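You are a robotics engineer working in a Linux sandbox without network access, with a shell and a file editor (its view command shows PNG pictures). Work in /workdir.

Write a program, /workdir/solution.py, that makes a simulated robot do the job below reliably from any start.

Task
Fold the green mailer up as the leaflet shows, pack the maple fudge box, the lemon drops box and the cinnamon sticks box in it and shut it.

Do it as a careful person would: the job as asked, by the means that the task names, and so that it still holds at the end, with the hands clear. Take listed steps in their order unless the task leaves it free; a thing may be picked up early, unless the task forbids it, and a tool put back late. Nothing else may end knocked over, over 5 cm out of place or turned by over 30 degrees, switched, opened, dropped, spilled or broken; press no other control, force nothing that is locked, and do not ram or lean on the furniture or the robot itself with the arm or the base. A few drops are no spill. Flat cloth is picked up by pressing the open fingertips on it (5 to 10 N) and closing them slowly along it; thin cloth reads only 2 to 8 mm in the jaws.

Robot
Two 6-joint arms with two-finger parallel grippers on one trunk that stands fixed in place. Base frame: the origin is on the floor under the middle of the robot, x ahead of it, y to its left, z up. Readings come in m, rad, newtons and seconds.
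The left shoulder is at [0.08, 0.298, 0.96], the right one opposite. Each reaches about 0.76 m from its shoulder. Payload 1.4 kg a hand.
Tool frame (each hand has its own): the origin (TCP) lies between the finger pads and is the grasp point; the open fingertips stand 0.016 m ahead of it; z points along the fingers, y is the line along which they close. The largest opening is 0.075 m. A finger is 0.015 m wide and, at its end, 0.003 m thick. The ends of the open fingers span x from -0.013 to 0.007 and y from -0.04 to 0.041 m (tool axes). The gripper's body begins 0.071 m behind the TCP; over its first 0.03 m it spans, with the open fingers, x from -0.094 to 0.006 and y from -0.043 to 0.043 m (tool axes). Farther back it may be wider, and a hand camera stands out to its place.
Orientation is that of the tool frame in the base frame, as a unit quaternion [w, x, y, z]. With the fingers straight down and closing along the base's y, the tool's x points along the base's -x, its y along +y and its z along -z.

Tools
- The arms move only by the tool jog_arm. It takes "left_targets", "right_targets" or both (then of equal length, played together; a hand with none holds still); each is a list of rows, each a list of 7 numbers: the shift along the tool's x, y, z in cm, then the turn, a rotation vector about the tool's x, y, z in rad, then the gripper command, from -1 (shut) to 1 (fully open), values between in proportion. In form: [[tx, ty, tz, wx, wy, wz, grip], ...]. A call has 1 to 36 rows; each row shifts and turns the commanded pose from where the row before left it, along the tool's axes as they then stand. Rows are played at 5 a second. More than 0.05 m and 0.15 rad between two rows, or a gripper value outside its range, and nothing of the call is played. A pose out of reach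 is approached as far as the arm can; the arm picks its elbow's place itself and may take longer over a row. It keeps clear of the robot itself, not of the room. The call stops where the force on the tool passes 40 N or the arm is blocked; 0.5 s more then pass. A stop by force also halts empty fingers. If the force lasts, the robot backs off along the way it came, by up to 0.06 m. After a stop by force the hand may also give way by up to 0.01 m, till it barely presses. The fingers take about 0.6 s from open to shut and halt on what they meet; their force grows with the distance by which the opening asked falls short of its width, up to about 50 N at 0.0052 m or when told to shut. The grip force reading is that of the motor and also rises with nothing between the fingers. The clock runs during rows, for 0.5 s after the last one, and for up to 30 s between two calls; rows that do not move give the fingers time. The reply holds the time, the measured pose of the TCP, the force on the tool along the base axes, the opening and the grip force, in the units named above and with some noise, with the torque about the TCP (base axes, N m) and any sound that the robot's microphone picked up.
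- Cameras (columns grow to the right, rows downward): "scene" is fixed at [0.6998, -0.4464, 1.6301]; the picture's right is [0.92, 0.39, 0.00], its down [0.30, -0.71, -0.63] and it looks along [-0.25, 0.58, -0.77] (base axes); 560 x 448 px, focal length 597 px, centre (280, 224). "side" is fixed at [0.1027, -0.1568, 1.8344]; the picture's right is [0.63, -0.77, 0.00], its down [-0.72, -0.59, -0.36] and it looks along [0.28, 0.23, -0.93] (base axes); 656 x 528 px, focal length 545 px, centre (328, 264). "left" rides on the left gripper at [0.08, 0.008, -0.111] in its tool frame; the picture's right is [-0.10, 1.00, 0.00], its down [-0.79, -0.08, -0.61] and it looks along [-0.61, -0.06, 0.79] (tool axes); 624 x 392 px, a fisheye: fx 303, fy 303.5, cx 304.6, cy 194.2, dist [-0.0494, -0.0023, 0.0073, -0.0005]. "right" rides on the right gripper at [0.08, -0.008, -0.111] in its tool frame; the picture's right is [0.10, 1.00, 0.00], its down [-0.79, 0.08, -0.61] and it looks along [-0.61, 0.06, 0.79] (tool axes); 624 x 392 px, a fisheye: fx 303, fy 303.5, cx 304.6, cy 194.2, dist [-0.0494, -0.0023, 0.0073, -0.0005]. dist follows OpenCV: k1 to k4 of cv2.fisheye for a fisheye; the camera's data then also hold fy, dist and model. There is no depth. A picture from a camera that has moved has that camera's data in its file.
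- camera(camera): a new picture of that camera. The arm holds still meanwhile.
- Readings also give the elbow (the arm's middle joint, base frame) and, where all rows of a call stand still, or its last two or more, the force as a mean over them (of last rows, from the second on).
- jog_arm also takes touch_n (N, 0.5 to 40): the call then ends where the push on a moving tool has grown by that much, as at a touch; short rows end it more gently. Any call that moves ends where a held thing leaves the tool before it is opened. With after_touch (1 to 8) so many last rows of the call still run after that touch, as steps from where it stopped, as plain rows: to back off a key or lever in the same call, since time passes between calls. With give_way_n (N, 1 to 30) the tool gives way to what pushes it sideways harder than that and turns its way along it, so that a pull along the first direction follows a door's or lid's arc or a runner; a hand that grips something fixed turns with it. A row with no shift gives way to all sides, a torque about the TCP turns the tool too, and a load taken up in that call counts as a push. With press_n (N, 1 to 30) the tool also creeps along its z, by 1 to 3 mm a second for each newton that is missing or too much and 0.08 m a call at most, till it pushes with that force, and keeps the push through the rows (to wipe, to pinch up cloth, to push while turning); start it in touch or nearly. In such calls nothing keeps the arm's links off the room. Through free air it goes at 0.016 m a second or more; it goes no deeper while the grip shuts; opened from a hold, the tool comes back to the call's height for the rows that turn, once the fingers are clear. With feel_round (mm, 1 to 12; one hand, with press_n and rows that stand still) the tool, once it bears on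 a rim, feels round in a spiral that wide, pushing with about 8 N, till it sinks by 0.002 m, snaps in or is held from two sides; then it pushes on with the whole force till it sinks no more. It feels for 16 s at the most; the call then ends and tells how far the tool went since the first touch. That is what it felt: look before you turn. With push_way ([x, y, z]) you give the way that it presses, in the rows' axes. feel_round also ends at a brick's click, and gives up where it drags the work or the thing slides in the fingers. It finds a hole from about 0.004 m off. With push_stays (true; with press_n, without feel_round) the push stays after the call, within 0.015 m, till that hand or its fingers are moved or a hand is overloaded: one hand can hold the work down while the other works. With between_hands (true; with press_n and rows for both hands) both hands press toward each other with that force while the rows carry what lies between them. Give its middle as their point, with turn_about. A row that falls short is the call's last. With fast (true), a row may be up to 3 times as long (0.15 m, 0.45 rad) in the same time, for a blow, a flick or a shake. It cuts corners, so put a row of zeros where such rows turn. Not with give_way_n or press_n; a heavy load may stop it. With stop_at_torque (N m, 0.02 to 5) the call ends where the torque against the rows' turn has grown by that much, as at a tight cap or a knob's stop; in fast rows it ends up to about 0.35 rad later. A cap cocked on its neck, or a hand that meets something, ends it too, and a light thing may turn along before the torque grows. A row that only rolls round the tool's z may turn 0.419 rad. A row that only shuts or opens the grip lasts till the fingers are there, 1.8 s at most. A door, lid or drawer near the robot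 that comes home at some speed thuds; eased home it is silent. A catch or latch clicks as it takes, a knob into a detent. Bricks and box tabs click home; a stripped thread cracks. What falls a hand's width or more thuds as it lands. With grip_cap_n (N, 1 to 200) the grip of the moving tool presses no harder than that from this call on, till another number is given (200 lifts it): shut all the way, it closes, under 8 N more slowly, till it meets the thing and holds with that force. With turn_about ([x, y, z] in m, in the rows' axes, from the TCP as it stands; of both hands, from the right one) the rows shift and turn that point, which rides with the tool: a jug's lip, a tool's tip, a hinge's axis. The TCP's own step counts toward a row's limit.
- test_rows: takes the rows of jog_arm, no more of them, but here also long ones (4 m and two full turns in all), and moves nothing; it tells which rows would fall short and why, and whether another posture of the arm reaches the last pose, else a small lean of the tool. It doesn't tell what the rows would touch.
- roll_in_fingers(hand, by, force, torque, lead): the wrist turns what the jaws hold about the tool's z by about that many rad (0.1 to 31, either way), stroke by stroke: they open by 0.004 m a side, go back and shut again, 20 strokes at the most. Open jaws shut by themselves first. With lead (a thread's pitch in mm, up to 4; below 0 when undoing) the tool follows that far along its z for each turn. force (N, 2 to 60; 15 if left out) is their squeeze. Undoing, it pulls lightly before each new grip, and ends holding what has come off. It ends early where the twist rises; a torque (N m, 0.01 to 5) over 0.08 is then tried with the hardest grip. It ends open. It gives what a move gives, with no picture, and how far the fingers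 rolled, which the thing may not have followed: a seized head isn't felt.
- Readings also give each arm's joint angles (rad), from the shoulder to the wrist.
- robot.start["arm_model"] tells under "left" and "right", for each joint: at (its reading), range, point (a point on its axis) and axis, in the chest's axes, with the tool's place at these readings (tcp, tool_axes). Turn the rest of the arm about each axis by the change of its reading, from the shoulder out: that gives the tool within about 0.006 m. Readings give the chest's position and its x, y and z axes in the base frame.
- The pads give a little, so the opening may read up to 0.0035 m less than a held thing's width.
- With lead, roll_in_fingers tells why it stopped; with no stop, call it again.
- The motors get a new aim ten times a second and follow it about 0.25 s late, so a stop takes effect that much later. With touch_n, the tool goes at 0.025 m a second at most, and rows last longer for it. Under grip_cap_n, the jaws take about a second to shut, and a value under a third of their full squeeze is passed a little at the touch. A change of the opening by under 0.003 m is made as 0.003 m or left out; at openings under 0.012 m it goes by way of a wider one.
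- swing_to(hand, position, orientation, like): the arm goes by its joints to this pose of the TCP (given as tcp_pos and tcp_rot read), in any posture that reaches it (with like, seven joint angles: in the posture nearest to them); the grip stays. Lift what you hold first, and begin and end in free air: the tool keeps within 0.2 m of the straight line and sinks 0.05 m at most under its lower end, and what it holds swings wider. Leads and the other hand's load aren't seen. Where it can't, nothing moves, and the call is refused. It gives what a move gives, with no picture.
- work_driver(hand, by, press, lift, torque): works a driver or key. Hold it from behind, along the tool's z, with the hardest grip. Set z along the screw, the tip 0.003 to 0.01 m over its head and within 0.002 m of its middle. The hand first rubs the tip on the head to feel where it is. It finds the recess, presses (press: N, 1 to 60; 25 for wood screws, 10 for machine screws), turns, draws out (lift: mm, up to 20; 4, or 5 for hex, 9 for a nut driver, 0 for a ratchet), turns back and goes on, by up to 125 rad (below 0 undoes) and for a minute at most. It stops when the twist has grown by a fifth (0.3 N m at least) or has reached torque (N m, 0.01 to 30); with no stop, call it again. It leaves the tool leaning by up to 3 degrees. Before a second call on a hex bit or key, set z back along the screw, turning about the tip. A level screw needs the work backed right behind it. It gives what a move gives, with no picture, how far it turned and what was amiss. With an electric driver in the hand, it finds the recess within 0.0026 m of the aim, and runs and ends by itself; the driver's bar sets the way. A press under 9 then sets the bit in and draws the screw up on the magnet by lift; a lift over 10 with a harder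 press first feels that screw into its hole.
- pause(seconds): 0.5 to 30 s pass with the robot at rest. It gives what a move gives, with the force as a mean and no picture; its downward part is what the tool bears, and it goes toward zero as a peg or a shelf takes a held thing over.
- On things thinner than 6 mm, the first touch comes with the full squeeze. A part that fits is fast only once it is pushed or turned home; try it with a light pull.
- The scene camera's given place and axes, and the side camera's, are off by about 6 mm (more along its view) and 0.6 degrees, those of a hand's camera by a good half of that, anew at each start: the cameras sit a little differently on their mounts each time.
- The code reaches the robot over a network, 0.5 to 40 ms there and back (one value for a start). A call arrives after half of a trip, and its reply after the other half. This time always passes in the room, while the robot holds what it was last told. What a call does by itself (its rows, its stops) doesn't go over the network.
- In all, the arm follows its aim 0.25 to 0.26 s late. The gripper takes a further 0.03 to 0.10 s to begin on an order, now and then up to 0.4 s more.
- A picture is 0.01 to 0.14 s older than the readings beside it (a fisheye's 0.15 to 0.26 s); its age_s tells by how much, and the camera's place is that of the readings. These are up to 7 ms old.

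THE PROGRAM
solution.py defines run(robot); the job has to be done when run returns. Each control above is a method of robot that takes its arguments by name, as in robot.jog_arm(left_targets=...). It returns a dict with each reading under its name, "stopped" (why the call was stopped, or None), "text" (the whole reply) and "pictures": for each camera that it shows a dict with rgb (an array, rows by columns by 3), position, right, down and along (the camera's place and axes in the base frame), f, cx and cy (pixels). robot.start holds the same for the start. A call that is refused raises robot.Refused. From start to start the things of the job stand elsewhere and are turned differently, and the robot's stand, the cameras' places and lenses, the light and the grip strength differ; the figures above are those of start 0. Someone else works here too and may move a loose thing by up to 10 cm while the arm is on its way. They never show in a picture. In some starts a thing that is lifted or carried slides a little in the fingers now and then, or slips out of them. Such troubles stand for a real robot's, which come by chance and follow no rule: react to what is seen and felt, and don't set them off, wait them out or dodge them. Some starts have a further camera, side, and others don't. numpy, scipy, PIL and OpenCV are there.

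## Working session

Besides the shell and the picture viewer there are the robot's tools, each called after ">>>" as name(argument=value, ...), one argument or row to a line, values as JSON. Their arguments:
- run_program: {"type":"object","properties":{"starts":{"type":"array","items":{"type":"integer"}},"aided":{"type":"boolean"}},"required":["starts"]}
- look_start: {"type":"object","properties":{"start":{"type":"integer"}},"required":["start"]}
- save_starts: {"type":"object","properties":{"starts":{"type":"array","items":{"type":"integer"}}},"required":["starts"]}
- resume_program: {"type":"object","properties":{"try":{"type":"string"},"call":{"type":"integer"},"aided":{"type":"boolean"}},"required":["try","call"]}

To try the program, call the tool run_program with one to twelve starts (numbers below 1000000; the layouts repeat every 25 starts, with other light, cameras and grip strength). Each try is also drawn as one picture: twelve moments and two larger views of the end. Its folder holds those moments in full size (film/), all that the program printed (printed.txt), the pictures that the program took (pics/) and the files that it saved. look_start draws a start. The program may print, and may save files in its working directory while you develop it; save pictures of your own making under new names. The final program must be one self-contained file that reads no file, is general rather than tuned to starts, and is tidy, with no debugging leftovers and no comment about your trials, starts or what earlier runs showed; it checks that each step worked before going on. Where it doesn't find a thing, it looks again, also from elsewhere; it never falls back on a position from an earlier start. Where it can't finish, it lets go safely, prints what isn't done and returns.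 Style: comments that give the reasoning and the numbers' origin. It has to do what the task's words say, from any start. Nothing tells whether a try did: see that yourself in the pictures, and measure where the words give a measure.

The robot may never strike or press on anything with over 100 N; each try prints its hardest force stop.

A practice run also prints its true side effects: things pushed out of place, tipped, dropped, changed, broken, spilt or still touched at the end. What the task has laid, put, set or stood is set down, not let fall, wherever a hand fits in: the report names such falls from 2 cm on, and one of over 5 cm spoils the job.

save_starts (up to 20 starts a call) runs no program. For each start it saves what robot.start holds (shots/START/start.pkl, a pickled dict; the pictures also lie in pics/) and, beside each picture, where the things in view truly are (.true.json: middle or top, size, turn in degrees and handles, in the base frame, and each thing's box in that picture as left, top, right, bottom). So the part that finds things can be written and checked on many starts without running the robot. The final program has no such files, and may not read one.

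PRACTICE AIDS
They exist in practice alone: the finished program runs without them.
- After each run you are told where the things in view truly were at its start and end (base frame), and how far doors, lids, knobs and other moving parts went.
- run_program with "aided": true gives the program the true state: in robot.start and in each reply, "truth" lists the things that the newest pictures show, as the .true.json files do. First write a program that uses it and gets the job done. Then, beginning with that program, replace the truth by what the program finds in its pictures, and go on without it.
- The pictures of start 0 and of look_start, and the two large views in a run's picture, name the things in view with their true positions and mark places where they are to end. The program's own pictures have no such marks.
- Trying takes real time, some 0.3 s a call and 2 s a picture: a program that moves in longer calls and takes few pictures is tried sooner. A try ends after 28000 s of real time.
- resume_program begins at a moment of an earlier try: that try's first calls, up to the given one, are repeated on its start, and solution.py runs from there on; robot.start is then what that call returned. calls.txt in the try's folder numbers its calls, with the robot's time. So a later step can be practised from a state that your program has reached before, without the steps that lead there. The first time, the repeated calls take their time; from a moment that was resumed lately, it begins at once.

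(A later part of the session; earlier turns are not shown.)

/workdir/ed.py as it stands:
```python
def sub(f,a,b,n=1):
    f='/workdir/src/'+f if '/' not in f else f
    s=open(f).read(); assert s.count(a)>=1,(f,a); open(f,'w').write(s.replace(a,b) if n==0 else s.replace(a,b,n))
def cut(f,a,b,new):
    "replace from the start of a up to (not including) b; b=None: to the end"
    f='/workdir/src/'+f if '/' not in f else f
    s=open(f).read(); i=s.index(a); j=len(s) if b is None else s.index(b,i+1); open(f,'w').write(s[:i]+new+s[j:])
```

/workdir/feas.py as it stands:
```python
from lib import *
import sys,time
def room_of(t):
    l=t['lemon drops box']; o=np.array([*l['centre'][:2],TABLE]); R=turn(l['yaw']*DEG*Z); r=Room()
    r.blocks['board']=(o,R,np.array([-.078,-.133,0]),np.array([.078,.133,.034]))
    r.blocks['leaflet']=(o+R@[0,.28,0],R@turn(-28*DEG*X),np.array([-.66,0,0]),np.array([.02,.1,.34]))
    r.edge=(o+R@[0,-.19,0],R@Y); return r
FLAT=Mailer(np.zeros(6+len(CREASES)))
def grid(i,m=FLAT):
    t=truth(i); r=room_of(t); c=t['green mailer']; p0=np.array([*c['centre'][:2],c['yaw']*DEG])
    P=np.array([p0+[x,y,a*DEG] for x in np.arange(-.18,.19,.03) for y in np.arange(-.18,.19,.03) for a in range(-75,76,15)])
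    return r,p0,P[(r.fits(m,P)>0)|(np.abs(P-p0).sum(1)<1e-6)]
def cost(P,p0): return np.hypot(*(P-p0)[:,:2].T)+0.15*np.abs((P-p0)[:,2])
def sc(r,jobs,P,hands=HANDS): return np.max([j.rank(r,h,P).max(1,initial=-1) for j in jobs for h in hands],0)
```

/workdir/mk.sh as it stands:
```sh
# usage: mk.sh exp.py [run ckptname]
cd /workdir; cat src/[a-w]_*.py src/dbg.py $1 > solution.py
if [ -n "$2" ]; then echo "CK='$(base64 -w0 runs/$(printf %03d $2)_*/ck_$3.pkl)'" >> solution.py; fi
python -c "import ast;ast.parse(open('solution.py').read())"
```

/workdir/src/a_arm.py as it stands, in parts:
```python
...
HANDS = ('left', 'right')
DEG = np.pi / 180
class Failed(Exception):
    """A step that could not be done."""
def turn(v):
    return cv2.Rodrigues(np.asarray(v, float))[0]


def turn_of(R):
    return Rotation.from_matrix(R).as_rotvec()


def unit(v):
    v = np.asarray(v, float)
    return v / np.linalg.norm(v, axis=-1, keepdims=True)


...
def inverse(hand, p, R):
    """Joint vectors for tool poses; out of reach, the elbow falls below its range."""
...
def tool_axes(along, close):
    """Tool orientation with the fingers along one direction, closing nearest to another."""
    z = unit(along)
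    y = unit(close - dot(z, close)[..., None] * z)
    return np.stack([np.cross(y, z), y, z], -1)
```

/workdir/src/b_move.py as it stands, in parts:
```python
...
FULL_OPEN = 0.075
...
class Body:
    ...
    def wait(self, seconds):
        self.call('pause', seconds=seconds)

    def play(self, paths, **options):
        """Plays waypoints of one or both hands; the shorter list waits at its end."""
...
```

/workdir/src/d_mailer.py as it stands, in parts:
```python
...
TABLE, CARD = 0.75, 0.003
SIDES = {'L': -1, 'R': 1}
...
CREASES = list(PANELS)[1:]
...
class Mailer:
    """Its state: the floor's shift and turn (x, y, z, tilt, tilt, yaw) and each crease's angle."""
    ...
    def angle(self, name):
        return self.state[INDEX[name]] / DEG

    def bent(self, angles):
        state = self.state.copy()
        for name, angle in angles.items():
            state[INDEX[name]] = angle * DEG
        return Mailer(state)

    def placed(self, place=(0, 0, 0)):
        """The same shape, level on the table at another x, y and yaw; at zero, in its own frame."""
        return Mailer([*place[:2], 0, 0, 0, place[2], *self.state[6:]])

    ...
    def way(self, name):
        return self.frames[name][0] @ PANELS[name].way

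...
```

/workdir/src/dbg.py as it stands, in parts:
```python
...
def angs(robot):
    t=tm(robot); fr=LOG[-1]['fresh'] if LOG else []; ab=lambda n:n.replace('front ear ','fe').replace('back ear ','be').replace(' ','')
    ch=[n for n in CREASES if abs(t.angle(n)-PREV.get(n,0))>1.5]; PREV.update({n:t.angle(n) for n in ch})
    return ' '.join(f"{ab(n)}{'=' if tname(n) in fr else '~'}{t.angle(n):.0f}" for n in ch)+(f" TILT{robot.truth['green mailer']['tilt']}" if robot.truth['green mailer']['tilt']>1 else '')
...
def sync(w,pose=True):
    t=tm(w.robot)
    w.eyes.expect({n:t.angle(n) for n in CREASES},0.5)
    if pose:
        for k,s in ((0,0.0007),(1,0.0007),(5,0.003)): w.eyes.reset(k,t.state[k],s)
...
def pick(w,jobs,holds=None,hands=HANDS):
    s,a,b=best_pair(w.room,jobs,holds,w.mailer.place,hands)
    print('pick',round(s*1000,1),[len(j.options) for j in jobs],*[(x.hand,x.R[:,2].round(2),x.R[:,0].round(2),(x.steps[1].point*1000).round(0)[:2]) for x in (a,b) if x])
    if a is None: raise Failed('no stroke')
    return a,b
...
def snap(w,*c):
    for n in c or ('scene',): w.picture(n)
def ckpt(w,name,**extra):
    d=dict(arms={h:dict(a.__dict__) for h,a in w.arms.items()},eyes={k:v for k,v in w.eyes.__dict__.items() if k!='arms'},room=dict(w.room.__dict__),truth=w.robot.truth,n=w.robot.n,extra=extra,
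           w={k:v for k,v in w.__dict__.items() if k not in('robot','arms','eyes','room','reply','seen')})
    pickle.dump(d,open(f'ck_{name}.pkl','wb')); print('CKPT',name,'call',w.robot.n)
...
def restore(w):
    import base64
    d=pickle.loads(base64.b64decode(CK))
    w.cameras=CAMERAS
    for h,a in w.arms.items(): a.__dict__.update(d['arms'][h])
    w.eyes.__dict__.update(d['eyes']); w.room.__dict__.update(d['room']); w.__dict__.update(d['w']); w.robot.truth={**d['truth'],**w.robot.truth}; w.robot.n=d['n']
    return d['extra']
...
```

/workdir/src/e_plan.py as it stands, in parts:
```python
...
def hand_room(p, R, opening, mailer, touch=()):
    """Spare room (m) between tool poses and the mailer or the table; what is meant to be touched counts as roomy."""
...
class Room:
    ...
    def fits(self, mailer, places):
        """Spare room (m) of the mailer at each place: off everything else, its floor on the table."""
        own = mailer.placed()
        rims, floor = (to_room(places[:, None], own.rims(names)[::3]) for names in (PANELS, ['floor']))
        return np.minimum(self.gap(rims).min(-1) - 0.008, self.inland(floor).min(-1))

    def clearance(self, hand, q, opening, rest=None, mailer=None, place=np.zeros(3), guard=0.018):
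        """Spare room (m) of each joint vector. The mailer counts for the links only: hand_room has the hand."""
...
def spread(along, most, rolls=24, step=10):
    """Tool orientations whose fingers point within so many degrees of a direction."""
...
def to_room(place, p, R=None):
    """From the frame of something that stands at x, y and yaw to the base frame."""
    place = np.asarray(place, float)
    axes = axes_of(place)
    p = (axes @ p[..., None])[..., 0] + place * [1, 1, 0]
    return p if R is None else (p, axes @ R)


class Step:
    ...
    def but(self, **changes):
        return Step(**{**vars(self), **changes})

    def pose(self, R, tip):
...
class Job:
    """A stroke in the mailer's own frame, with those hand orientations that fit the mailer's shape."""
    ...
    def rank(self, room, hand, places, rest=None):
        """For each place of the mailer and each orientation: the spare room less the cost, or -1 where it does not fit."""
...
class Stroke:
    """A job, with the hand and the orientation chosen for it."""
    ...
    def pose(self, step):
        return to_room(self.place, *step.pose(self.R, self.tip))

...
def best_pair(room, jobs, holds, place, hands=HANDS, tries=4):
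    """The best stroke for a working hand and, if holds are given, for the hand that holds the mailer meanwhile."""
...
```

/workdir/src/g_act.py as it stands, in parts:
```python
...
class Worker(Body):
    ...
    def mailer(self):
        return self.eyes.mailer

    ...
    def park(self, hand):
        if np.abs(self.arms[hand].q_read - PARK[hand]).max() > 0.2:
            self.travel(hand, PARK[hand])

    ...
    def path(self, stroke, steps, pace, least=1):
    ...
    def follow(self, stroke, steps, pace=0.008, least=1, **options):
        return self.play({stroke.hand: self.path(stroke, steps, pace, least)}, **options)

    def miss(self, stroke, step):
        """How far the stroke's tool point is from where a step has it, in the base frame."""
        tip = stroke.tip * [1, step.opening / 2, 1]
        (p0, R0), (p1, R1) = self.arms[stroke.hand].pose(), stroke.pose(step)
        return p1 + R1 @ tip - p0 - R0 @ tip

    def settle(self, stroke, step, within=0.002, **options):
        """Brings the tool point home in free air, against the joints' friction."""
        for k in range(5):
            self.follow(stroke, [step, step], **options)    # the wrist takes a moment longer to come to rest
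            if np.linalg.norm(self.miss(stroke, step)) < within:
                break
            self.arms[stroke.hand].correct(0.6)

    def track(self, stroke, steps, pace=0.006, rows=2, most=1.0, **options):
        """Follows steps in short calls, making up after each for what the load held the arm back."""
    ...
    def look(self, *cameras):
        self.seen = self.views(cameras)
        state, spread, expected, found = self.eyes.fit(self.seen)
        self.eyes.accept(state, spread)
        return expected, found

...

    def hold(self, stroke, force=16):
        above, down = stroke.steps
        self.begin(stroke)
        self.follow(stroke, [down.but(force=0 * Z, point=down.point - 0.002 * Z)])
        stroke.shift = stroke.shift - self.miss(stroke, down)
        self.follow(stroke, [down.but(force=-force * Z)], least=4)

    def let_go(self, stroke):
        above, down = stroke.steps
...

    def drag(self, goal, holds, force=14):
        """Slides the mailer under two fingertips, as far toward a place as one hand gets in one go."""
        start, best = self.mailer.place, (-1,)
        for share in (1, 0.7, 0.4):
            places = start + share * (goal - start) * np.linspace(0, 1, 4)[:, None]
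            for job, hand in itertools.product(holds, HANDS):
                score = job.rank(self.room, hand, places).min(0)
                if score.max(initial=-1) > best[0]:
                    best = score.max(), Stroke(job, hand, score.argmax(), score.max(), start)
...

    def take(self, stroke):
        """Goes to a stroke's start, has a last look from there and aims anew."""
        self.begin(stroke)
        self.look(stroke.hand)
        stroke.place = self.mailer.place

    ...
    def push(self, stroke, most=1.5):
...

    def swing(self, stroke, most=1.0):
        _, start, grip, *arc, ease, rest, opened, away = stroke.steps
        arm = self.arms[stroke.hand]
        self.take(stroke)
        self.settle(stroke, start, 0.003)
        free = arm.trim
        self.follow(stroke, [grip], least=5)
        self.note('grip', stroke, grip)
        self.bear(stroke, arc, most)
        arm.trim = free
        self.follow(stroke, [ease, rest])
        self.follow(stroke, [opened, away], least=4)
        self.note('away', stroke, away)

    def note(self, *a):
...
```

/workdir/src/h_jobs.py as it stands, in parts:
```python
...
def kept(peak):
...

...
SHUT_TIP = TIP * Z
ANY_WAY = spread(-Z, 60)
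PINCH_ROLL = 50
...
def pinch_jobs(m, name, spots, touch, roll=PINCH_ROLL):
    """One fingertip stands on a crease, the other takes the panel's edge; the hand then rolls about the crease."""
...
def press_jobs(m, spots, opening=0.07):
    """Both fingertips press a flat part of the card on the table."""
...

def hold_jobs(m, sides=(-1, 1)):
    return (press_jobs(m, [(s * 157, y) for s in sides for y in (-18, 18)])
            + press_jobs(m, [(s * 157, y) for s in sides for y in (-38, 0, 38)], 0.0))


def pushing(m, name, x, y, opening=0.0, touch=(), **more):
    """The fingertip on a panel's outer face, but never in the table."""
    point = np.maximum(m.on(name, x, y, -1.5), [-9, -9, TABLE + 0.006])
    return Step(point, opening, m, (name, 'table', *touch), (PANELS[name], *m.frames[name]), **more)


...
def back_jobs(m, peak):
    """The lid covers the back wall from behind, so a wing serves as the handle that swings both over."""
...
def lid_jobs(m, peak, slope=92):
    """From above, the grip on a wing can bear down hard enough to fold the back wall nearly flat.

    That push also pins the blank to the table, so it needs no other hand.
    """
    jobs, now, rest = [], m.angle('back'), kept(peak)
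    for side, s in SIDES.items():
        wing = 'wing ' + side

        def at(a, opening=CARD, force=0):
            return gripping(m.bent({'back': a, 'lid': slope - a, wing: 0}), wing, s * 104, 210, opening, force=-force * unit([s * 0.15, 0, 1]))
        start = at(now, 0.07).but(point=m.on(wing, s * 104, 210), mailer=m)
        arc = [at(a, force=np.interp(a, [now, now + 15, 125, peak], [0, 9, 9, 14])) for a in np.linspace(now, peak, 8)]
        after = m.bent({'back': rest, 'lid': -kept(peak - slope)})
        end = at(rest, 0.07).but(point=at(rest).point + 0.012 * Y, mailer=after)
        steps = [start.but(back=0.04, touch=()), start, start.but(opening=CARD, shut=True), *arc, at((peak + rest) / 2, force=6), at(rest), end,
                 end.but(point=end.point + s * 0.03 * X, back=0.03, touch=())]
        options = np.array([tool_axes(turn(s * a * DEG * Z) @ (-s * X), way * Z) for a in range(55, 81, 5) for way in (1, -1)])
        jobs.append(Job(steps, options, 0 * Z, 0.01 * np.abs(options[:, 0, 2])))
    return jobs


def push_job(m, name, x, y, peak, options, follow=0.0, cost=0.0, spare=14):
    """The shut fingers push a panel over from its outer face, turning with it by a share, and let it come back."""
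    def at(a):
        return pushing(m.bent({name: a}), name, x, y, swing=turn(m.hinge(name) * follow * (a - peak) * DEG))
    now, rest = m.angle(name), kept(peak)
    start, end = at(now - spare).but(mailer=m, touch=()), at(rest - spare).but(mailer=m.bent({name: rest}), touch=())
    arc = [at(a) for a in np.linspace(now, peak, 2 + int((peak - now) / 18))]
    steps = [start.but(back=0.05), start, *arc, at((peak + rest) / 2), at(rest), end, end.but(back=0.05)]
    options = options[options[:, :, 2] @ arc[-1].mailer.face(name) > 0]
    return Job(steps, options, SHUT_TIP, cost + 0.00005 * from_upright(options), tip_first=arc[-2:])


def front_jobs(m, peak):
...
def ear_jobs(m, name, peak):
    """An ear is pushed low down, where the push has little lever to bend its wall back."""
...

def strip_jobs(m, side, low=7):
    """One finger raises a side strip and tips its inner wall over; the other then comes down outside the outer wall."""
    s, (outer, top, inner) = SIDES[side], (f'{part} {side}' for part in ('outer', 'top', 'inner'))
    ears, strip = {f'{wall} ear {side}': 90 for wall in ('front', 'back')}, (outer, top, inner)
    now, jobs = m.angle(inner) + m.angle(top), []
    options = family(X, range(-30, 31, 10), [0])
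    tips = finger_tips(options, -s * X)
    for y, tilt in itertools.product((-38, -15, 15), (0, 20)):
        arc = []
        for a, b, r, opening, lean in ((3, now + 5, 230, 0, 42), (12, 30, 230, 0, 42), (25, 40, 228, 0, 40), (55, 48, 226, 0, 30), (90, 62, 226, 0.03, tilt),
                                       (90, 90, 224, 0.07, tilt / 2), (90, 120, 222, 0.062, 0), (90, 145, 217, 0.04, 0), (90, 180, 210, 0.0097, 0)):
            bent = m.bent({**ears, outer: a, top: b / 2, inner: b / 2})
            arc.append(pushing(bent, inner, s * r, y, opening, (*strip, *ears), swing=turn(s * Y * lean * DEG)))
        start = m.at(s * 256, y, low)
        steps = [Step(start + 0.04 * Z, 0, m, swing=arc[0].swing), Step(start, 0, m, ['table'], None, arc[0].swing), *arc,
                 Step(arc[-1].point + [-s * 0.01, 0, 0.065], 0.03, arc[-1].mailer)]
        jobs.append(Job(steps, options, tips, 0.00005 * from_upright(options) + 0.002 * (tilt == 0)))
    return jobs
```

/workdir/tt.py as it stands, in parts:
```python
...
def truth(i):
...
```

```bash
cd /workdir
python - <<'E'
from ed import *
cut('h_jobs.py',"def hold_jobs","def pushing",'''def hold_jobs(m, s):
    """The far end of a side strip is out of the other hand's way."""
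    return press_jobs(m.bent({'inner L': 0, 'inner R': 0, 'top L': 0, 'top R': 0}), [(s * 200, 0), (s * 190, 15)])


''')
sub('h_jobs.py',"""From above, the grip on a wing can bear down hard enough to fold the back wall nearly flat.

    That push also pins the blank to the table, so it needs no other hand.
    ""\"""","""From above, the grip on a wing can bear down hard enough to fold the back wall nearly flat.""\"""")
sub('h_jobs.py',"np.interp(a, [now, now + 15, 125, peak], [0, 9, 9, 14])","np.interp(a, [95, peak], [0, 12])")
sub('g_act.py',"def hold(self, stroke, force=16)","def hold(self, stroke, force=24)")
sub('h_jobs.py',"ANY_WAY = spread(-Z, 60)","ANY_WAY = spread(-Z, 60, 12, 15)")
E
cat > t1.py <<'E'
from feas import *
BT=('back ear L','back ear R','wing L','wing R','outer L','outer R','table','back')
t0=time.time()
m=FLAT.bent({'front':74}); T={}
for sd,s in SIDES.items(): T['pin'+sd]=(pinch_jobs(m,'inner '+sd,[(s*170.5,0)],('inner '+sd,'top '+sd,'outer '+sd,'table')),HANDS)
m=m.bent({'inner L':20,'inner R':20}); T['pinB']=(pinch_jobs(m,'back',[(-108,55),(108,55)],BT),HANDS)
m=m.bent({'back':19}); T['holdL']=(hold_jobs(m,-1),['left']); T['holdR']=(hold_jobs(m,1),['right']); T['swing']=(back_jobs(m,124)[2:],['right'])
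m=m.bent({'back':69,'lid':-3}); T['lid']=(lid_jobs(m,156)[:1],['left'])
m=m.bent({'back':90,'lid':-30,'back ear L':-18,'back ear R':-18}); T['front']=(front_jobs(m,156)[:1],['left'])
m=m.bent({'front':90,'front ear L':-18,'front ear R':-18})
for sd,h in zip('LR',HANDS):
    for wall in ('back','front'):
        n=f'{wall} ear {sd}'; T[wall[0]+'e'+sd]=(ear_jobs(m,n,135),[h]); m=m.bent({n:79})
m=m.bent({'inner L':10,'inner R':10})
T['stR']=(strip_jobs(m,'R'),['right']); m=m.bent({'outer R':90,'top R':90,'inner R':90,'front ear R':90,'back ear R':90}); T['stL']=(strip_jobs(m,'L'),['left'])
print(time.time()-t0,{k:[len(j.options) for j in v[0]] for k,v in T.items()})
import pickle; pickle.dump(T,open('T.pkl','wb'))
r=room_of(truth(8))
for yaw in (-60,-75,-90,-105):
  for x in (.34,.37,.40):
    for y in (.18,.21,.24):
        P=np.array([[x,y,yaw*DEG]]); f=r.fits(FLAT.bent({'front':74}),P)[0]
        if f<-0.005: continue
        S={k:sc(r,J,P,H)[0] for k,(J,H) in T.items()}
        print(yaw,x,y,'fit',round(f*1000),{k:max(-9,round(v*1000)) for k,v in S.items() if v<0.004})
E
python t1.py
```

```text
5.081048965454102 {'pinL': [3], 'pinR': [3], 'pinB': [6, 6], 'holdL': [169, 168], 'holdR': [169, 168], 'swing': [11, 12], 'lid': [6], 'front': [110], 'beL': [0, 0], 'feL': [23, 28], 'beR': [0, 0], 'feR': [20, 25], 'stR': [2, 2, 3, 3, 3, 3], 'stL': [2, 2, 3, 3, 3, 3]}
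-60 0.34 0.18 fit 28 {'pinL': -9, 'swing': -9, 'beL': -9, 'feL': -9, 'beR': -9, 'feR': 2, 'stL': -9}
-60 0.34 0.21 fit 6 {'pinL': -9, 'swing': -9, 'beL': -9, 'feL': -9, 'beR': -9, 'feR': 2, 'stR': 1, 'stL': -9}
-60 0.37 0.18 fit 6 {'swing': -9, 'beL': -9, 'feL': -9, 'beR': -9, 'feR': 2, 'stR': -9, 'stL': -9}
-75 0.34 0.18 fit 32 {'swing': -9, 'beL': -9, 'feL': -9, 'beR': -9, 'feR': 2, 'stL': 2}
-75 0.34 0.21 fit 22 {'swing': -9, 'front': 1, 'beL': -9, 'feL': -9, 'beR': -9, 'feR': 2}
-75 0.34 0.24 fit 1 {'swing': -9, 'front': 1, 'beL': -9, 'feL': -9, 'beR': -9, 'feR': 2}
-75 0.37 0.18 fit 22 {'swing': -9, 'beL': -9, 'feL': -5, 'beR': -9, 'feR': 2}
-75 0.37 0.21 fit 1 {'swing': -9, 'beL': -9, 'feL': -5, 'beR': -9, 'feR': 2}
-75 0.4 0.18 fit 1 {'swing': -9, 'beL': -9, 'feL': 2, 'beR': -9, 'feR': 2}
-90 0.34 0.18 fit 22 {'pinR': -9, 'holdR': -9, 'beL': -9, 'feL': -5, 'beR': -9, 'feR': -1}
-90 0.34 0.21 fit 43 {'beL': -9, 'feL': -5, 'beR': -9, 'feR': -1}
-90 0.34 0.24 fit 33 {'beL': -9, 'feL': 0, 'beR': -9, 'feR': -1}
-90 0.37 0.18 fit 1 {'swing': 2, 'beL': -9, 'feL': 2, 'beR': -9, 'feR': 2}
-90 0.37 0.21 fit 23 {'swing': 2, 'beL': -9, 'feL': 2, 'beR': -9, 'feR': 2}
-90 0.37 0.24 fit 12 {'swing': 2, 'beL': -9, 'feL': 2, 'beR': -9, 'feR': 2}
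-90 0.4 0.21 fit 9 {'swing': 2, 'beL': -9, 'feL': 2, 'beR': -9, 'feR': 2}
-105 0.34 0.21 fit 11 {'pinR': -9, 'holdR': -9, 'beL': -9, 'feL': 2, 'beR': -9, 'feR': -9, 'stR': -9, 'stL': -9}
-105 0.34 0.24 fit 32 {'beL': -9, 'feL': 2, 'beR': -9, 'feR': -9, 'stR': -9, 'stL': -9}
-105 0.37 0.24 fit 11 {'lid': -9, 'beL': -9, 'feL': 2, 'beR': -9, 'feR': -5, 'stR': -9, 'stL': -9}
```

```bash
cd /workdir; cat > t1.py <<'E'
from feas import *
r=room_of(truth(8)); P=np.array([.365,.22,-90*DEG])
for lid in (-30,-50):
  m=FLAT.bent({'front':90,'front ear L':-18,'front ear R':-18,'back':90,'lid':lid,'back ear L':-18,'back ear R':-18,'inner L':10,'inner R':10})
  O=spread(-Z,72,12,12)
  for n in ('back ear R','back ear L','front ear R','front ear L')[:4 if lid==-30 else 2]:
    s,end=SIDES[n[-1]],1 if n[0]=='b' else -1; h=HANDS[s>0]
    for z in (80,95):
      for f in (0,.3,.6):
        j=push_job(m,n,s*132,end*z,148,O,f,0,20); S=j.rank(r,h,P) if len(j.options) else [-1]; k=np.argmax(S)
        print(lid,n,z,f,len(j.options),*([round(S[k]*1000,1),j.options[k][:,2].round(2),j.options[k][:,0].round(2)] if S[k]>-1 else []))
E
python t1.py | awk 'NF>7'
```

```text
-30 back ear R 95 0.3 6 -2.5 [-0.54 0.68 -0.5] [-0.78 -0.62 0]
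-30 back ear L 95 0 2 -5.3 [0.52 0.28 -0.81] [0.83 0.06 0.55]
-30 front ear R 80 0 33 0.8 [-0.72 -0.18 -0.67] [0.67 0.07 -0.74]
-30 front ear R 80 0.3 39 -6.5 [-0.64 -0.38 -0.67] [0.5 0.46 -0.74]
-30 front ear R 95 0 65 3.2 [-0.72 -0.18 -0.67] [0.67 0.07 -0.74]
-30 front ear R 95 0.3 71 1.8 [-0.52 -0.28 -0.81] [0.62 0.53 -0.58]
-30 front ear L 80 0 34 0.8 [0.38 -0.15 -0.91] [0.92 0.18 0.35]
-30 front ear L 95 0 66 5.5 [0.13 -0.16 -0.98] [0.98 0.16 0.1]
-30 front ear L 95 0.3 77 -2.7 [0 0 -1] [0.93 -0.36 0]
-30 front ear L 95 0.6 79 -5.4 [0.4 0.06 -0.91] [-0.71 -0.61 -0.35]
-50 back ear R 95 0.3 4 -4.7 [-0.54 0.68 -0.5] [-0.78 -0.62 0]
-50 back ear L 95 0 1 -5.8 [0.74 0.46 -0.5] [0.32 -0.89 -0.34]
```

```bash
cd /workdir; cat > slerp.py <<'E'
from feas import *
def score(step,O,tips,r,hand,PS,first=False):
    p,R=step.pose(O,tips); s=np.minimum(hand_room(p,R,step.opening,step.mailer,step.touch),0.02)
    if first: s=s-0.7*np.linalg.norm(p+(R@(tips*[1,step.opening/2,1])[...,None])[...,0]-step.point,axis=1)
    for P in PS:
        k=np.flatnonzero(s>-0.004)
        if len(k): s[k]=np.minimum(s[k],r.clearance(hand,inverse(hand,*to_room(P,p[k],R[k])),step.opening,None,step.mailer,P,0.022))
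    return s
def search(steps,shares,firsts,O,r,hand,PS,tip=SHUT_TIP,n=40,ok=None,show=2,pen=0.002):
    T=np.broadcast_to(tip,(len(O),3))
    a=np.min([score(s,O,T,r,hand,PS,f) for s,u,f in zip(steps,shares,firsts) if u==0],0)
    b=np.min([score(s,O,T,r,hand,PS,f) for s,u,f in zip(steps,shares,firsts) if u==1],0)
    if ok is not None: b[~ok]=-1
    B=np.argsort(-b)[:n]; pairs=[]
    for j in B:
        d=Rotation.from_matrix(O@O[j].T).magnitude(); v=np.minimum(a,b[j])-pen*d-1*(d>1.7)
        pairs+=[(i,j) for i in np.argsort(-v)[:8]]
    I,J=np.array(pairs).T; W=Rotation.from_matrix(O[I]@np.swapaxes(O[J],1,2)).as_rotvec()
    S=np.array([score(s,Rotation.from_rotvec(W*(1-u)).as_matrix()@O[J],np.broadcast_to(tip,(len(J),3)),r,hand,PS,f) for s,u,f in zip(steps,shares,firsts)])
    print('  ends',round(a.max()*1000,1),round(b.max()*1000,1))
    for k in np.argsort(-(S.min(0)-pen*np.linalg.norm(W,axis=1)))[:show]:
        print('  ',(S[:,k]*1000).round(0),'start z',O[I[k]][:,2].round(2),'x',O[I[k]][:,0].round(2),'end z',O[J[k]][:,2].round(2),'x',O[J[k]][:,0].round(2),round(np.linalg.norm(W[k])/DEG))
PS=[np.array([x,y,-90*DEG]) for x,y in ((.35,.22),(.38,.22))]
E
cat > t1.py <<'E'
from slerp import *
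r=room_of(truth(8)); O=spread(-Z,72,18,12)
m=FLAT.bent({'front':90,'front ear L':-18,'front ear R':-18,'back':90,'lid':-30,'back ear L':-18,'back ear R':-18,'inner L':10,'inner R':10})
for sd in 'RL':
  for wall in ('back','front'):
    n=f'{wall} ear {sd}'; s,end=SIDES[sd],1 if wall=='back' else -1; h=HANDS[s>0]
    for z,peak in ((85,145),(95,145)):
        at=lambda a:pushing(m.bent({n:a}),n,s*133,end*z)
        A=[-18,10,40,70,100,125,peak]; st=at(-36).but(mailer=m,touch=()); en=at(kept(peak)-20).but(mailer=m.bent({n:kept(peak)}),touch=())
        steps=[st.but(back=.04),st,*map(at,A),en,en.but(back=.04)]; u=[0,0,*np.clip((np.array(A)+18)/143,0,1),1,1]
        print(n,z,peak); search(steps,u,[0]*7+[1,1,0,0],O,r,h,PS,show=1)
    m=m.bent({n:85})
  m=m.bent({f'back ear {sd}':-18,f'front ear {sd}':-18})
for i in (4,9,11): t=truth(i); print(i,[(np.round(t[k]['centre'][:2],3),t[k]['yaw']) for k in ('green mailer','lemon drops box','maple fudge box')])
E
time python t1.py
```

```text
back ear R 85 145
  ends 10.2 10.7
   [12 6 10 7 14 14 14 13 11 15 17] start z [-0.58 0.12 -0.81] x [-0.79 -0.35 0.51] end z [-0.46 0.58 -0.67] x [-0.59 -0.77 -0.25] 57
back ear R 95 145
  ends 12.2 11.9
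   [16 8 11 15 14 14 14 13 12 15 20] start z [-0.7 0.24 -0.67] x [-0.61 -0.68 0.4] end z [-0.46 0.58 -0.67] x [-0.59 -0.77 -0.25] 39
front ear R 85 145
  ends 13.7 5.6
   [19 10 11 15 15 14 9 6 5 12 20] start z [-0.74 0.03 -0.67] x [0.67 -0.01 -0.74] end z [-0.74 0.03 -0.67] x [0.67 -0.01 -0.74] 0
front ear R 95 145
  ends 13.8 8.6
   [19 10 13 15 14 14 10 9 9 12 20] start z [-0.74 0.03 -0.67] x [0.67 -0.01 -0.74] end z [-0.74 0.03 -0.67] x [0.67 -0.01 -0.74] 0
back ear L 85 145
  ends 3.7 11.3
   [3 5 3 13 14 14 14 13 5 15 20] start z [0.64 0.38 -0.67] x [0.66 -0.71 0.23] end z [0.51 0.54 -0.67] x [0.55 -0.8 -0.23] 28
back ear L 95 145
  ends 7.5 11.5
   [14 7 12 15 12 14 14 10 7 15 20] start z [0.58 0.09 -0.81] x [0.81 -0.05 0.58] end z [0.08 0.19 -0.98] x [0.94 0.31 0.13] 36
front ear L 85 145
  ends 13.4 5.8
   [17 10 12 16 14 14 8 5 7 14 20] start z [0.21 0.03 -0.98] x [0.98 -0.03 0.2] end z [0.21 0.03 -0.98] x [0.98 -0.03 0.2] 0
front ear L 95 145
  ends 14.0 8.8
   [19 11 12 14 15 14 10 8 8 14 20] start z [0.21 0.03 -0.98] x [0.98 -0.03 0.2] end z [0.21 0.03 -0.98] x [0.98 -0.03 0.2] 0
4 [(array([0.417, -0.141]), -80.0), (array([0.43, -0.53]), -90.0), (array([0.342, -0.53]), -90.0)]
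9 [(array([0.317, 0.04]), -82.0), (array([0.33, -0.38]), -90.0), (array([0.242, -0.38]), -90.0)]
11 [(array([0.431, -0.176]), -81.0), (array([0.43, -0.53]), -90.0), (array([0.342, -0.53]), -90.0)]
real	1m31.039s
user	1m24.468s
sys	0m5.529s
```

```bash
cd /workdir; python - <<'E'
from ed import *
cut('h_jobs.py',"def push_job","def strip_jobs",'''def hand_axes(along, camera, s=1):
    """An orientation given for the mailer's right side by the way of the fingers and of the camera; s = -1 mirrors it."""
    along, camera = np.array([along, camera]) * [s, 1, 1]
    return tool_axes(along, np.cross(along, camera))


def around(R, step=12):
    return np.array([R @ turn(np.array(v) * step * DEG) for v in itertools.product((0, -1, 1), repeat=3)])


def push_job(m, name, x, y, peak, options, first=None, spare=16):
    """The shut fingers push a panel over from its outer face and let it come back. The hand may begin in another orientation."""
    now, rest = m.angle(name), kept(peak)
    turned = 0 * Z if first is None else turn_of(first @ options[0].T)

    def at(a, share=0.0):
        return pushing(m.bent({name: a}), name, x, y, swing=turn(turned * share))
    start, end = at(now - spare, 1).but(mailer=m, touch=()), at(rest - spare).but(mailer=m.bent({name: rest}), touch=())
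    arc = [at(a, np.interp(a, [now, peak - 20], [1, 0])) for a in np.linspace(now, peak, 2 + int((peak - now) / 20))]
    steps = [start.but(back=0.045), start, *arc, at((peak + rest) / 2), at(rest), end, end.but(back=0.045)]
    return Job(steps, options, SHUT_TIP, 0.003 * Rotation.from_matrix(options @ options[0].T).magnitude(), tip_first=arc[-1:])


def front_jobs(m, peak):
    return [push_job(m, 'front', s * 68, -112, peak, around(hand_axes([-0.12, 0.2, -0.97], X, s))) for s in SIDES.values()]


def ear_jobs(m, name, peak):
    """An ear is pushed low down, where the push has little lever to bend its wall back."""
    s = SIDES[name[-1]]
    if name.startswith('front'):
        return [push_job(m, name, s * 133, -90, peak, around(hand_axes([-lean, 0, -1], X, s)), None, 20) for lean in (0.3, 0.9)]
    # behind the back wall the hand has to start under the wing
    return [push_job(m, name, s * 133, 90, peak, around(hand_axes([-0.48, 0.56, -0.67], [-0.57, -0.78, -0.24], s)),
                     hand_axes([-0.66, 0.2, -0.72], [-0.64, -0.63, 0.43], s), 20)]


''')
sub('h_jobs.py',"ANY_WAY = spread(-Z, 60, 12, 15)\n","")
cut('g_act.py',"    def drag(","    def take(",'''    def pinch_edge(self, stroke, press=18):
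        """Sets one fingertip on the crease and shuts the other on the panel's edge."""
        flat = stroke.steps[1]
        wide, hinge = flat.but(opening=FULL_OPEN, force=0 * Z), unit(turn_of(stroke.steps[2].swing))
        hover = wide.but(point=flat.point + 0.008 * Z)
        self.take(stroke)
        self.settle(stroke, hover)
        self.look(stroke.hand)
        stroke.place = self.mailer.place
        self.settle(stroke, hover)
        self.follow(stroke, [wide.but(point=flat.point - 0.003 * Z)], 0.003)
        self.note('touch', stroke, wide)
        stroke.shift = -self.miss(stroke, wide)
        # the outer tip has to stay on the table while the jaws shut, hence the torque
        pressed = wide.but(force=-press * Z, torque=-0.35 * hinge)
        self.follow(stroke, [pressed], least=4)
        self.follow(stroke, [pressed.but(shut=True)], least=7, grip_cap_n=9)

    def rolled(self, stroke, angle, opening, force, torque=0.0, shut=False):
        """The pinch step with the hand rolled about the crease."""
        hinge = unit(turn_of(stroke.steps[2].swing))
        return stroke.steps[1].but(opening=opening, swing=turn(angle * DEG * hinge), force=-force * Z, torque=torque * hinge, shut=shut)

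    def roll(self, stroke, press=18):
        """Rolls the pinched panel up, slowly at first, and holds it there while its crease sets."""
        width = self.arms[stroke.hand].width
        self.note('shut', stroke, self.rolled(stroke, 0, width, 0))
        stroke.shift = -self.miss(stroke, self.rolled(stroke, 0, width, 0))
        arc = [self.rolled(stroke, a, width, np.interp(a, [8, 28], [press, 10]), 0.1, True)
               for a in np.r_[np.arange(2, 16, 2), np.linspace(16, PINCH_ROLL, 10)]]
        self.follow(stroke, arc)
        self.wait(4)
        self.note('rolled', stroke, arc[-1])

    def pinch(self, stroke):
        self.pinch_edge(stroke)
        self.roll(stroke)
        self.follow(stroke, [self.rolled(stroke, PINCH_ROLL, FULL_OPEN, 0)], least=3, grip_cap_n=200)
        self.follow(stroke, stroke.steps[-1:])
        self.note('away', stroke, stroke.steps[-1])

    def ratchet(self, stroke):
        """Pinches and rolls until the panel stands so steep that the shutting jaws slide it up and take it by its faces."""
        arm = self.arms[stroke.hand]
        self.pinch_edge(stroke)
        for k in range(5):
            self.roll(stroke, 12 if k else 18)
            width = arm.width
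            slope = np.arccos(min(1, width / 0.069)) / DEG    # of the panel in the jaws
            back, wide = kept(slope + PINCH_ROLL) - slope, min(FULL_OPEN, width + 0.008)
            self.follow(stroke, [self.rolled(stroke, a, width, 10, shut=True) for a in np.linspace(PINCH_ROLL, back, 6)])
            self.follow(stroke, [self.rolled(stroke, back, wide, 10), self.rolled(stroke, 0, wide, 10, 0.1)], least=3)
            goal = arm.width
            while 0 < goal and arm.width < goal + 0.004:
                goal = max(0.0, arm.width - 0.012)
                self.follow(stroke, [self.rolled(stroke, 0, o, 12, 0.1) for o in (arm.width / 2 + goal / 2, goal, goal)])
            if arm.width < 0.008:
                return
        raise Failed('the front wall does not come up')

    def carry(self, stroke, places):
        """With the front wall in the jaws: folds it over as far as the hand can, then slides the blank by it."""
        def at(angle, force=8):
            step = self.rolled(stroke, angle, CARD, force, shut=True)
            return step.but(point=step.point + 0.002 * Y)
        stroke.shift = -self.miss(stroke, at(0))
        self.follow(stroke, [at(a) for a in (15, 30, 42, 52)], least=2)
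        self.wait(4)
        self.note('over', stroke, at(52))
        self.follow(stroke, [at(a) for a in (40, 25, 12, 2)])
        self.follow(stroke, [at(2, 0)], least=5, grip_cap_n=30)
        stroke.shift, path = 0.002 * Z - self.miss(stroke, at(2)), []
        for stroke.place in places:
            path += self.path(stroke, [at(2, 0)], 1)[-1:]
        self.play({stroke.hand: path + path[-1:]})
        self.note('carried', stroke, at(2))
        free = at(2, 0).but(opening=0.03, shut=False, point=at(2).point - 0.012 * Y)
        stroke.shift = -self.miss(stroke, at(2)) - 0.013 * self.mailer.placed(stroke.place).axes[:, 1] * 0
        self.follow(stroke, [free], least=3, grip_cap_n=200)
        self.follow(stroke, [free.but(back=0.085)], 0.02)

''')
sub('g_act.py',""" - 0.013 * self.mailer.placed(stroke.place).axes[:, 1] * 0""","")
sub('g_act.py',"point=at(2).point - 0.012 * Y","point=at(2).point + 0.004 * Y")
sub('g_act.py',"    def swing(",'''    def roll_strip(self, stroke):
        _, start, *arc, away = stroke.steps
        self.take(stroke)
        self.settle(stroke, start)
        self.note('start', stroke, start)
        for i, step in enumerate(arc):
            self.track(stroke, [step], 0.008, grip_cap_n=40)
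            self.note(f's{i}', stroke, step)
        self.follow(stroke, [step.but(shut=True)], least=6)
        self.note('shut', stroke, step)

    def swing(''')
E
cat > t1.py <<'E'
from feas import *
for i,P in ((8,(.35,.22)),(8,(.38,.22)),(4,(.39,0.0)),(9,(.32,0.03))):
  r=room_of(truth(i)); P=np.array([*P,-90*DEG]); out={}
  m=FLAT.bent({'front':74,'back':90,'lid':-30,'back ear L':-18,'back ear R':-18,'inner L':10,'inner R':10})
  def pair(n,J,s):
    v,a,b=best_pair(r,J,hold_jobs(m,-s),P,[HANDS[s>0]]); out[n]=round(max(v,-.009)*1000)
  pair('front',front_jobs(m,154),-1)
  m=m.bent({'front':90,'front ear L':-18,'front ear R':-18})
  for sd in 'LR':
    for wall in ('back','front'):
      n=f'{wall} ear {sd}'; pair(n,ear_jobs(m,n,145),SIDES[sd]); m=m.bent({n:85})
  pair('stR',strip_jobs(m,'R'),1); print(i,P,out)
E
time python t1.py
```

```text
8 [0.35 0.22 -1.571] {'front': 10, 'back ear L': 5, 'front ear L': 3, 'back ear R': 5, 'front ear R': 5, 'stR': 11}
8 [0.38 0.22 -1.571] {'front': 11, 'back ear L': -9, 'front ear L': 3, 'back ear R': 5, 'front ear R': 5, 'stR': 11}
4 [0.39 0 -1.571] {'front': 11, 'back ear L': 5, 'front ear L': 5, 'back ear R': 5, 'front ear R': 5, 'stR': 12}
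9 [0.32 0.03 -1.571] {'front': 1, 'back ear L': 5, 'front ear L': -1, 'back ear R': 5, 'front ear R': 0, 'stR': -9}
real	0m23.251s
user	0m20.399s
sys	0m2.780s
```

```bash
cd /workdir; cat > src/e24.py <<'E'
BT=('back ear L','back ear R','wing L','wing R','outer L','outer R','table','back')
def held(w,H,S):
    if H is not None: w.let_go(H)
    w.park(S[1].hand); w.park(S[0].hand); w.hold(S[1]); w.note('hold',S[1],S[1].steps[1]); sync(w); return S
def main(w):
    ex=restore(w)
    job=pinch_jobs(Mailer(np.zeros(6+len(CREASES))),'front',[(-45,-57)],('front','floor','table'))[0]
    S=Stroke(job,'left',0,0.01,None); S.hand,S.R,S.tip,S.shift,_=ex['S']; S.place=w.mailer.place
    w.carry(S,np.linspace(S.place,[0.355,0.225,-90*DEG],14)); sync(w); print(w.mailer.place,angs(w.robot))
    for sd,s in SIDES.items():
        m=w.mailer.placed(); S,_=pick(w,pinch_jobs(m,'inner '+sd,[(s*170.5,0)],('inner '+sd,'top '+sd,'outer '+sd,'table'))); w.pinch(S); sync(w)
    m=w.mailer.placed(); S,_=pick(w,pinch_jobs(m,'back',[(-108,55),(108,55)],BT)); w.pinch(S); sync(w); ckpt(w,'pinched'); m=w.mailer.placed()
    S,H=held(w,None,pick(w,back_jobs(m,128),hold_jobs(m,-1))); w.swing(S); sync(w); w.let_go(H); sync(w); ckpt(w,'swung'); m=w.mailer.placed()
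    S,H=held(w,None,pick(w,lid_jobs(m,156),hold_jobs(m,1))); w.swing(S,2.5); sync(w); snap(w); m=w.mailer.placed()
    S,_=pick(w,front_jobs(m,154)[:1],None,['left']); w.push(S,2.5); sync(w); w.let_go(H); sync(w); snap(w); ckpt(w,'walls')
E
sh mk.sh src/e24.py 31 ratchet
```

```text
(no output)
```

>>> resume_program(
  try="031_start8",
  call=66,
  aided=true,
)

```text
start 8: the program ran to its end; ended at 392 s after 185 calls; force stops 0; side effects: none; picture: runs/040_start8/film.png
truly, at the start (base frame, m): green mailer middle [0.401, 0.186, 0.751], turned -44.0 degrees; maple fudge box middle [0.581, -0.098, 0.774], turned -45.0 degrees; green mailer inside top [0.404, 0.189, 0.753], turned -44.0 degrees; lemon drops box middle [0.643, -0.035, 0.774], turned -45.0 degrees; cinnamon sticks box middle [0.706, 0.027, 0.774], turned -45.0 degrees; green mailer left outer wall middle [0.308, 0.275, 0.751], turned to -0.0 degrees (shut 90.0, open 0.0); green mailer left front ear middle [0.255, 0.2, 0.751], turned to -0.0 degrees (shut 90.0, open 0.0); green mailer left wall top middle [0.279, 0.302, 0.751], turned to 0.0 degrees (shut 90.0, open 0.0); green mailer left inner wall middle [0.252, 0.328, 0.751], turned to 0.0 degrees (shut 90.0, open 0.0); green mailer left back ear middle [0.38, 0.331, 0.751], turned to 0.0 degrees (shut 90.0, open 0.0); green mailer front wall middle [0.338, 0.12, 0.751], turned to 0.0 degrees (shut 90.0, open 0.0); green mailer back wall middle [0.465, 0.253, 0.751], turned to -0.0 degrees (shut 90.0, open 0.0); green mailer right front ear middle [0.422, 0.041, 0.751], turned to -0.0 degrees (shut 90.0, open 0.0); green mailer left lid wing middle [0.448, 0.393, 0.751], turned to 0.0 degrees (shut 90.0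, open 0.0); green mailer right outer wall middle [0.495, 0.097, 0.751], turned to -0.0 degrees (shut 90.0, open 0.0); green mailer lid middle [0.527, 0.318, 0.751], turned to -0.0 degrees (shut 90.0, open 0.0)
truly, at the end (base frame, m): green mailer middle [0.395, 0.205, 0.751], turned -109.0 degrees; maple fudge box middle [0.581, -0.098, 0.774], turned -45.0 degrees; green mailer inside top [0.399, 0.204, 0.753], turned -109.0 degrees; lemon drops box middle [0.643, -0.035, 0.774], turned -45.0 degrees; cinnamon sticks box middle [0.706, 0.027, 0.774], turned -45.0 degrees; green mailer right inner wall middle [0.327, 0.011, 0.758], turned to 11.8 degrees (shut 90.0, open 0.0); green mailer right wall top middle [0.34, 0.047, 0.752], turned to -1.5 degrees (shut 90.0, open 0.0); green mailer right outer wall middle [0.352, 0.084, 0.752], turned to 0.1 degrees (shut 90.0, open 0.0); green mailer right back ear middle [0.431, 0.078, 0.785], turned to -42.5 degrees (shut 90.0, open 0.0); green mailer right front ear middle [0.292, 0.119, 0.784], turned to -0.0 degrees (shut 90.0, open 0.0); green mailer front wall middle [0.33, 0.228, 0.785], turned to 69.7 degrees (shut 90.0, open 0.0); green mailer right lid wing middle [0.449, 0.072, 0.865], turned to -4.8 degrees (shut 90.0, open 0.0); green mailer left front ear middle [0.368, 0.337, 0.784], turned to 0.0 degrees (shut 90.0, open 0.0); green mailer back wall middle [0.45, 0.186, 0.787], turned to 86.5 degrees (shut 90.0, open 0.0); green mailer left outer wall middle [0.437, 0.327, 0.752], turned to 0.2 degrees (shut 90.0, open 0.0); green mailer lid middle [0.484, 0.175, 0.866], turned to -33.6 degrees (shut 90.0, open 0.0)
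truly, parts that move: green mailer left outer wall turns from 90 (shut) to 0 (open) degrees: -0 at the start, -7.1 to 2.3 on the way, 0.2 at the end; green mailer left front ear turns from 90 (shut) to 0 (open) degrees: -0 at the start, -0 to -0 on the way, 0 at the end; green mailer left wall top turns from 90 (shut) to 0 (open) degrees: 0 at the start, -5.8 to 7.9 on the way, -1.2 at the end; green mailer left inner wall turns from 90 (shut) to 0 (open) degrees: 0 at the start, 0 to 46.4 on the way, 12.3 at the end; green mailer left back ear turns from 90 (shut) to 0 (open) degrees: 0 at the start, -76.7 to 0.7 on the way, -42.5 at the end; green mailer front wall turns from 90 (shut) to 0 (open) degrees: 0 at the start, 0 to 122.8 on the way, 69.7 at the end; green mailer back wall turns from 90 (shut) to 0 (open) degrees: -0 at the start, -0 to 91.6 on the way, 86.5 at the end; green mailer right front ear turns from 90 (shut) to 0 (open) degrees: -0 at the start, -0 to -0 on the way, -0 at the end
=2 TILT2 moved [3 -13 -4] 
164 peak7: off [0 -6 5] w 2.2 F [8 -6 15] Ft [-3 1 -9] back~116 lid=-10 beR=-2 TILT2 moved [3 -12 -3] 
167 away: off [-1 2 -3] w 69.7 F [-2 5 -4] back~63 lid=1 outerL=-0 innerL=5 wingR=-5 moved [3 -12 -3] 
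CKPT swung call 168
pick 3.0 [6, 6] ('left', array([0.17, -0.98, 0]), array([0.98, 0.17, 0]), array([-104, 126])) ('right', array([-0.62, 0.17, -0.77]), array([0.74, -0.2, -0.64]), array([190, 15]))
Stopped: stopped in row 5 (right hand): the arm was blocked (hand on something outside); the commanded pose is now the measured one
173 hold: off [-5 0 2] w 69.7 F [3 -1 6] topL~-1 innerL~12 outerR=-2 topR=-6 innerR=7 
182 grip: off [0 -8 4] w 2.2 F [1 -2 1] Ft [4 -20 -2] back=53 lid=37 wingL=2 outerR=-6 topR=-4 innerR=9 TILT2 moved [0 10 -2] 
185 arc0: off [-1 8 5] w 2.2 F [0 6 3] Ft [3 -14 -5] back=68 lid=25 moved [0 10 -3] 
187 arc1: off [0 10 2] w 2.2 F [-1 6 3] Ft [4 -16 -5] back=78 lid=17 outerR=-3 moved [0 10 -3] 
189 arc2: off [-3 6 0] w 2.2 F [-2 7 3] Ft [3 -15 -5] back=82 lid=12 wingL=-1 outerR=-0 innerR=7 moved [-2 -1 0] 
191 arc3: off [-3 8 2] w 2.2 F [-2 6 6] Ft [-1 -9 -5] back=92 lid=4 moved [-2 -1 0] 
193 arc4: off [-3 -6 -2] w 2.2 F [-2 5 8] Ft [-1 -7 -5] back~119 lid=-27 moved [-2 -1 1] 
195 arc5: off [-2 -7 -6] w 2.2 F [-3 5 8] Ft [0 -10 -2] back~137 lid=-46 beL=-3 moved [-2 -1 0] 
197 arc6: off [-2 -2 2] w 2.2 F [-3 4 12] Ft [2 -10 -3] back~140 beL=-7 beR=-7 moved [-2 -1 0] 
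199 arc7: off [-2 1 7] w 2.2 F [-6 1 28] Ft [5 -16 -10] back~146 lid=-52 beL=-18 outerL=2 beR=-18 outerR=-3 moved [-2 -1 0] 
215 peak7: off [-1 -2 -5] w 2.2 F [-4 0 6] Ft [3 -11 4] back~160 lid=-69 beL=-73 beR=-73 outerR=-1 
218 away: off [0 -3 0] w 69.9 F [4 -6 -3] Ft [5 -17 -3] back~91 lid=-32 beL=-43 wingL=2 beR=-43 outerR=-2 moved [-1 7 -2] 
pick 10.9 [27] ('left', array([0.12, 0.2, -0.97]), array([-0.97, -0.18, -0.16]), array([-68, -91]))
228 arc0: off [-3 -2 0] F [1 -5 0] Ft [-5 -14 10]  
230 arc1: off [-2 -5 0] F [0 -5 1] Ft [-2 -12 7] front=79 outerR=-0 innerR=5 
232 arc2: off [0 0 2] F [1 -5 0] Ft [-3 -9 3] front=85 back=89 moved [2 15 -5] 
234 arc3: off [1 1 0] F [2 -6 0] Ft [-1 -10 4] front=94 moved [3 20 -7] 
236 arc4: off [-1 0 1] F [1 -5 2] Ft [-2 -12 3] front=100 moved [4 26 -8] 
238 arc5: off [0 3 0] F [1 -5 2] Ft [-3 -10 4] front=102 back=87 moved [8 37 -12] 
246 peak3: off [1 0 0] F [0 3 -1] Ft [-2 -13 5] front=98 moved [8 40 -13] 
249 away: off [0 2 3] F [1 0 -4] Ft [-7 -17 5] front=70 moved [10 44 -15] 
CKPT walls call 251
```

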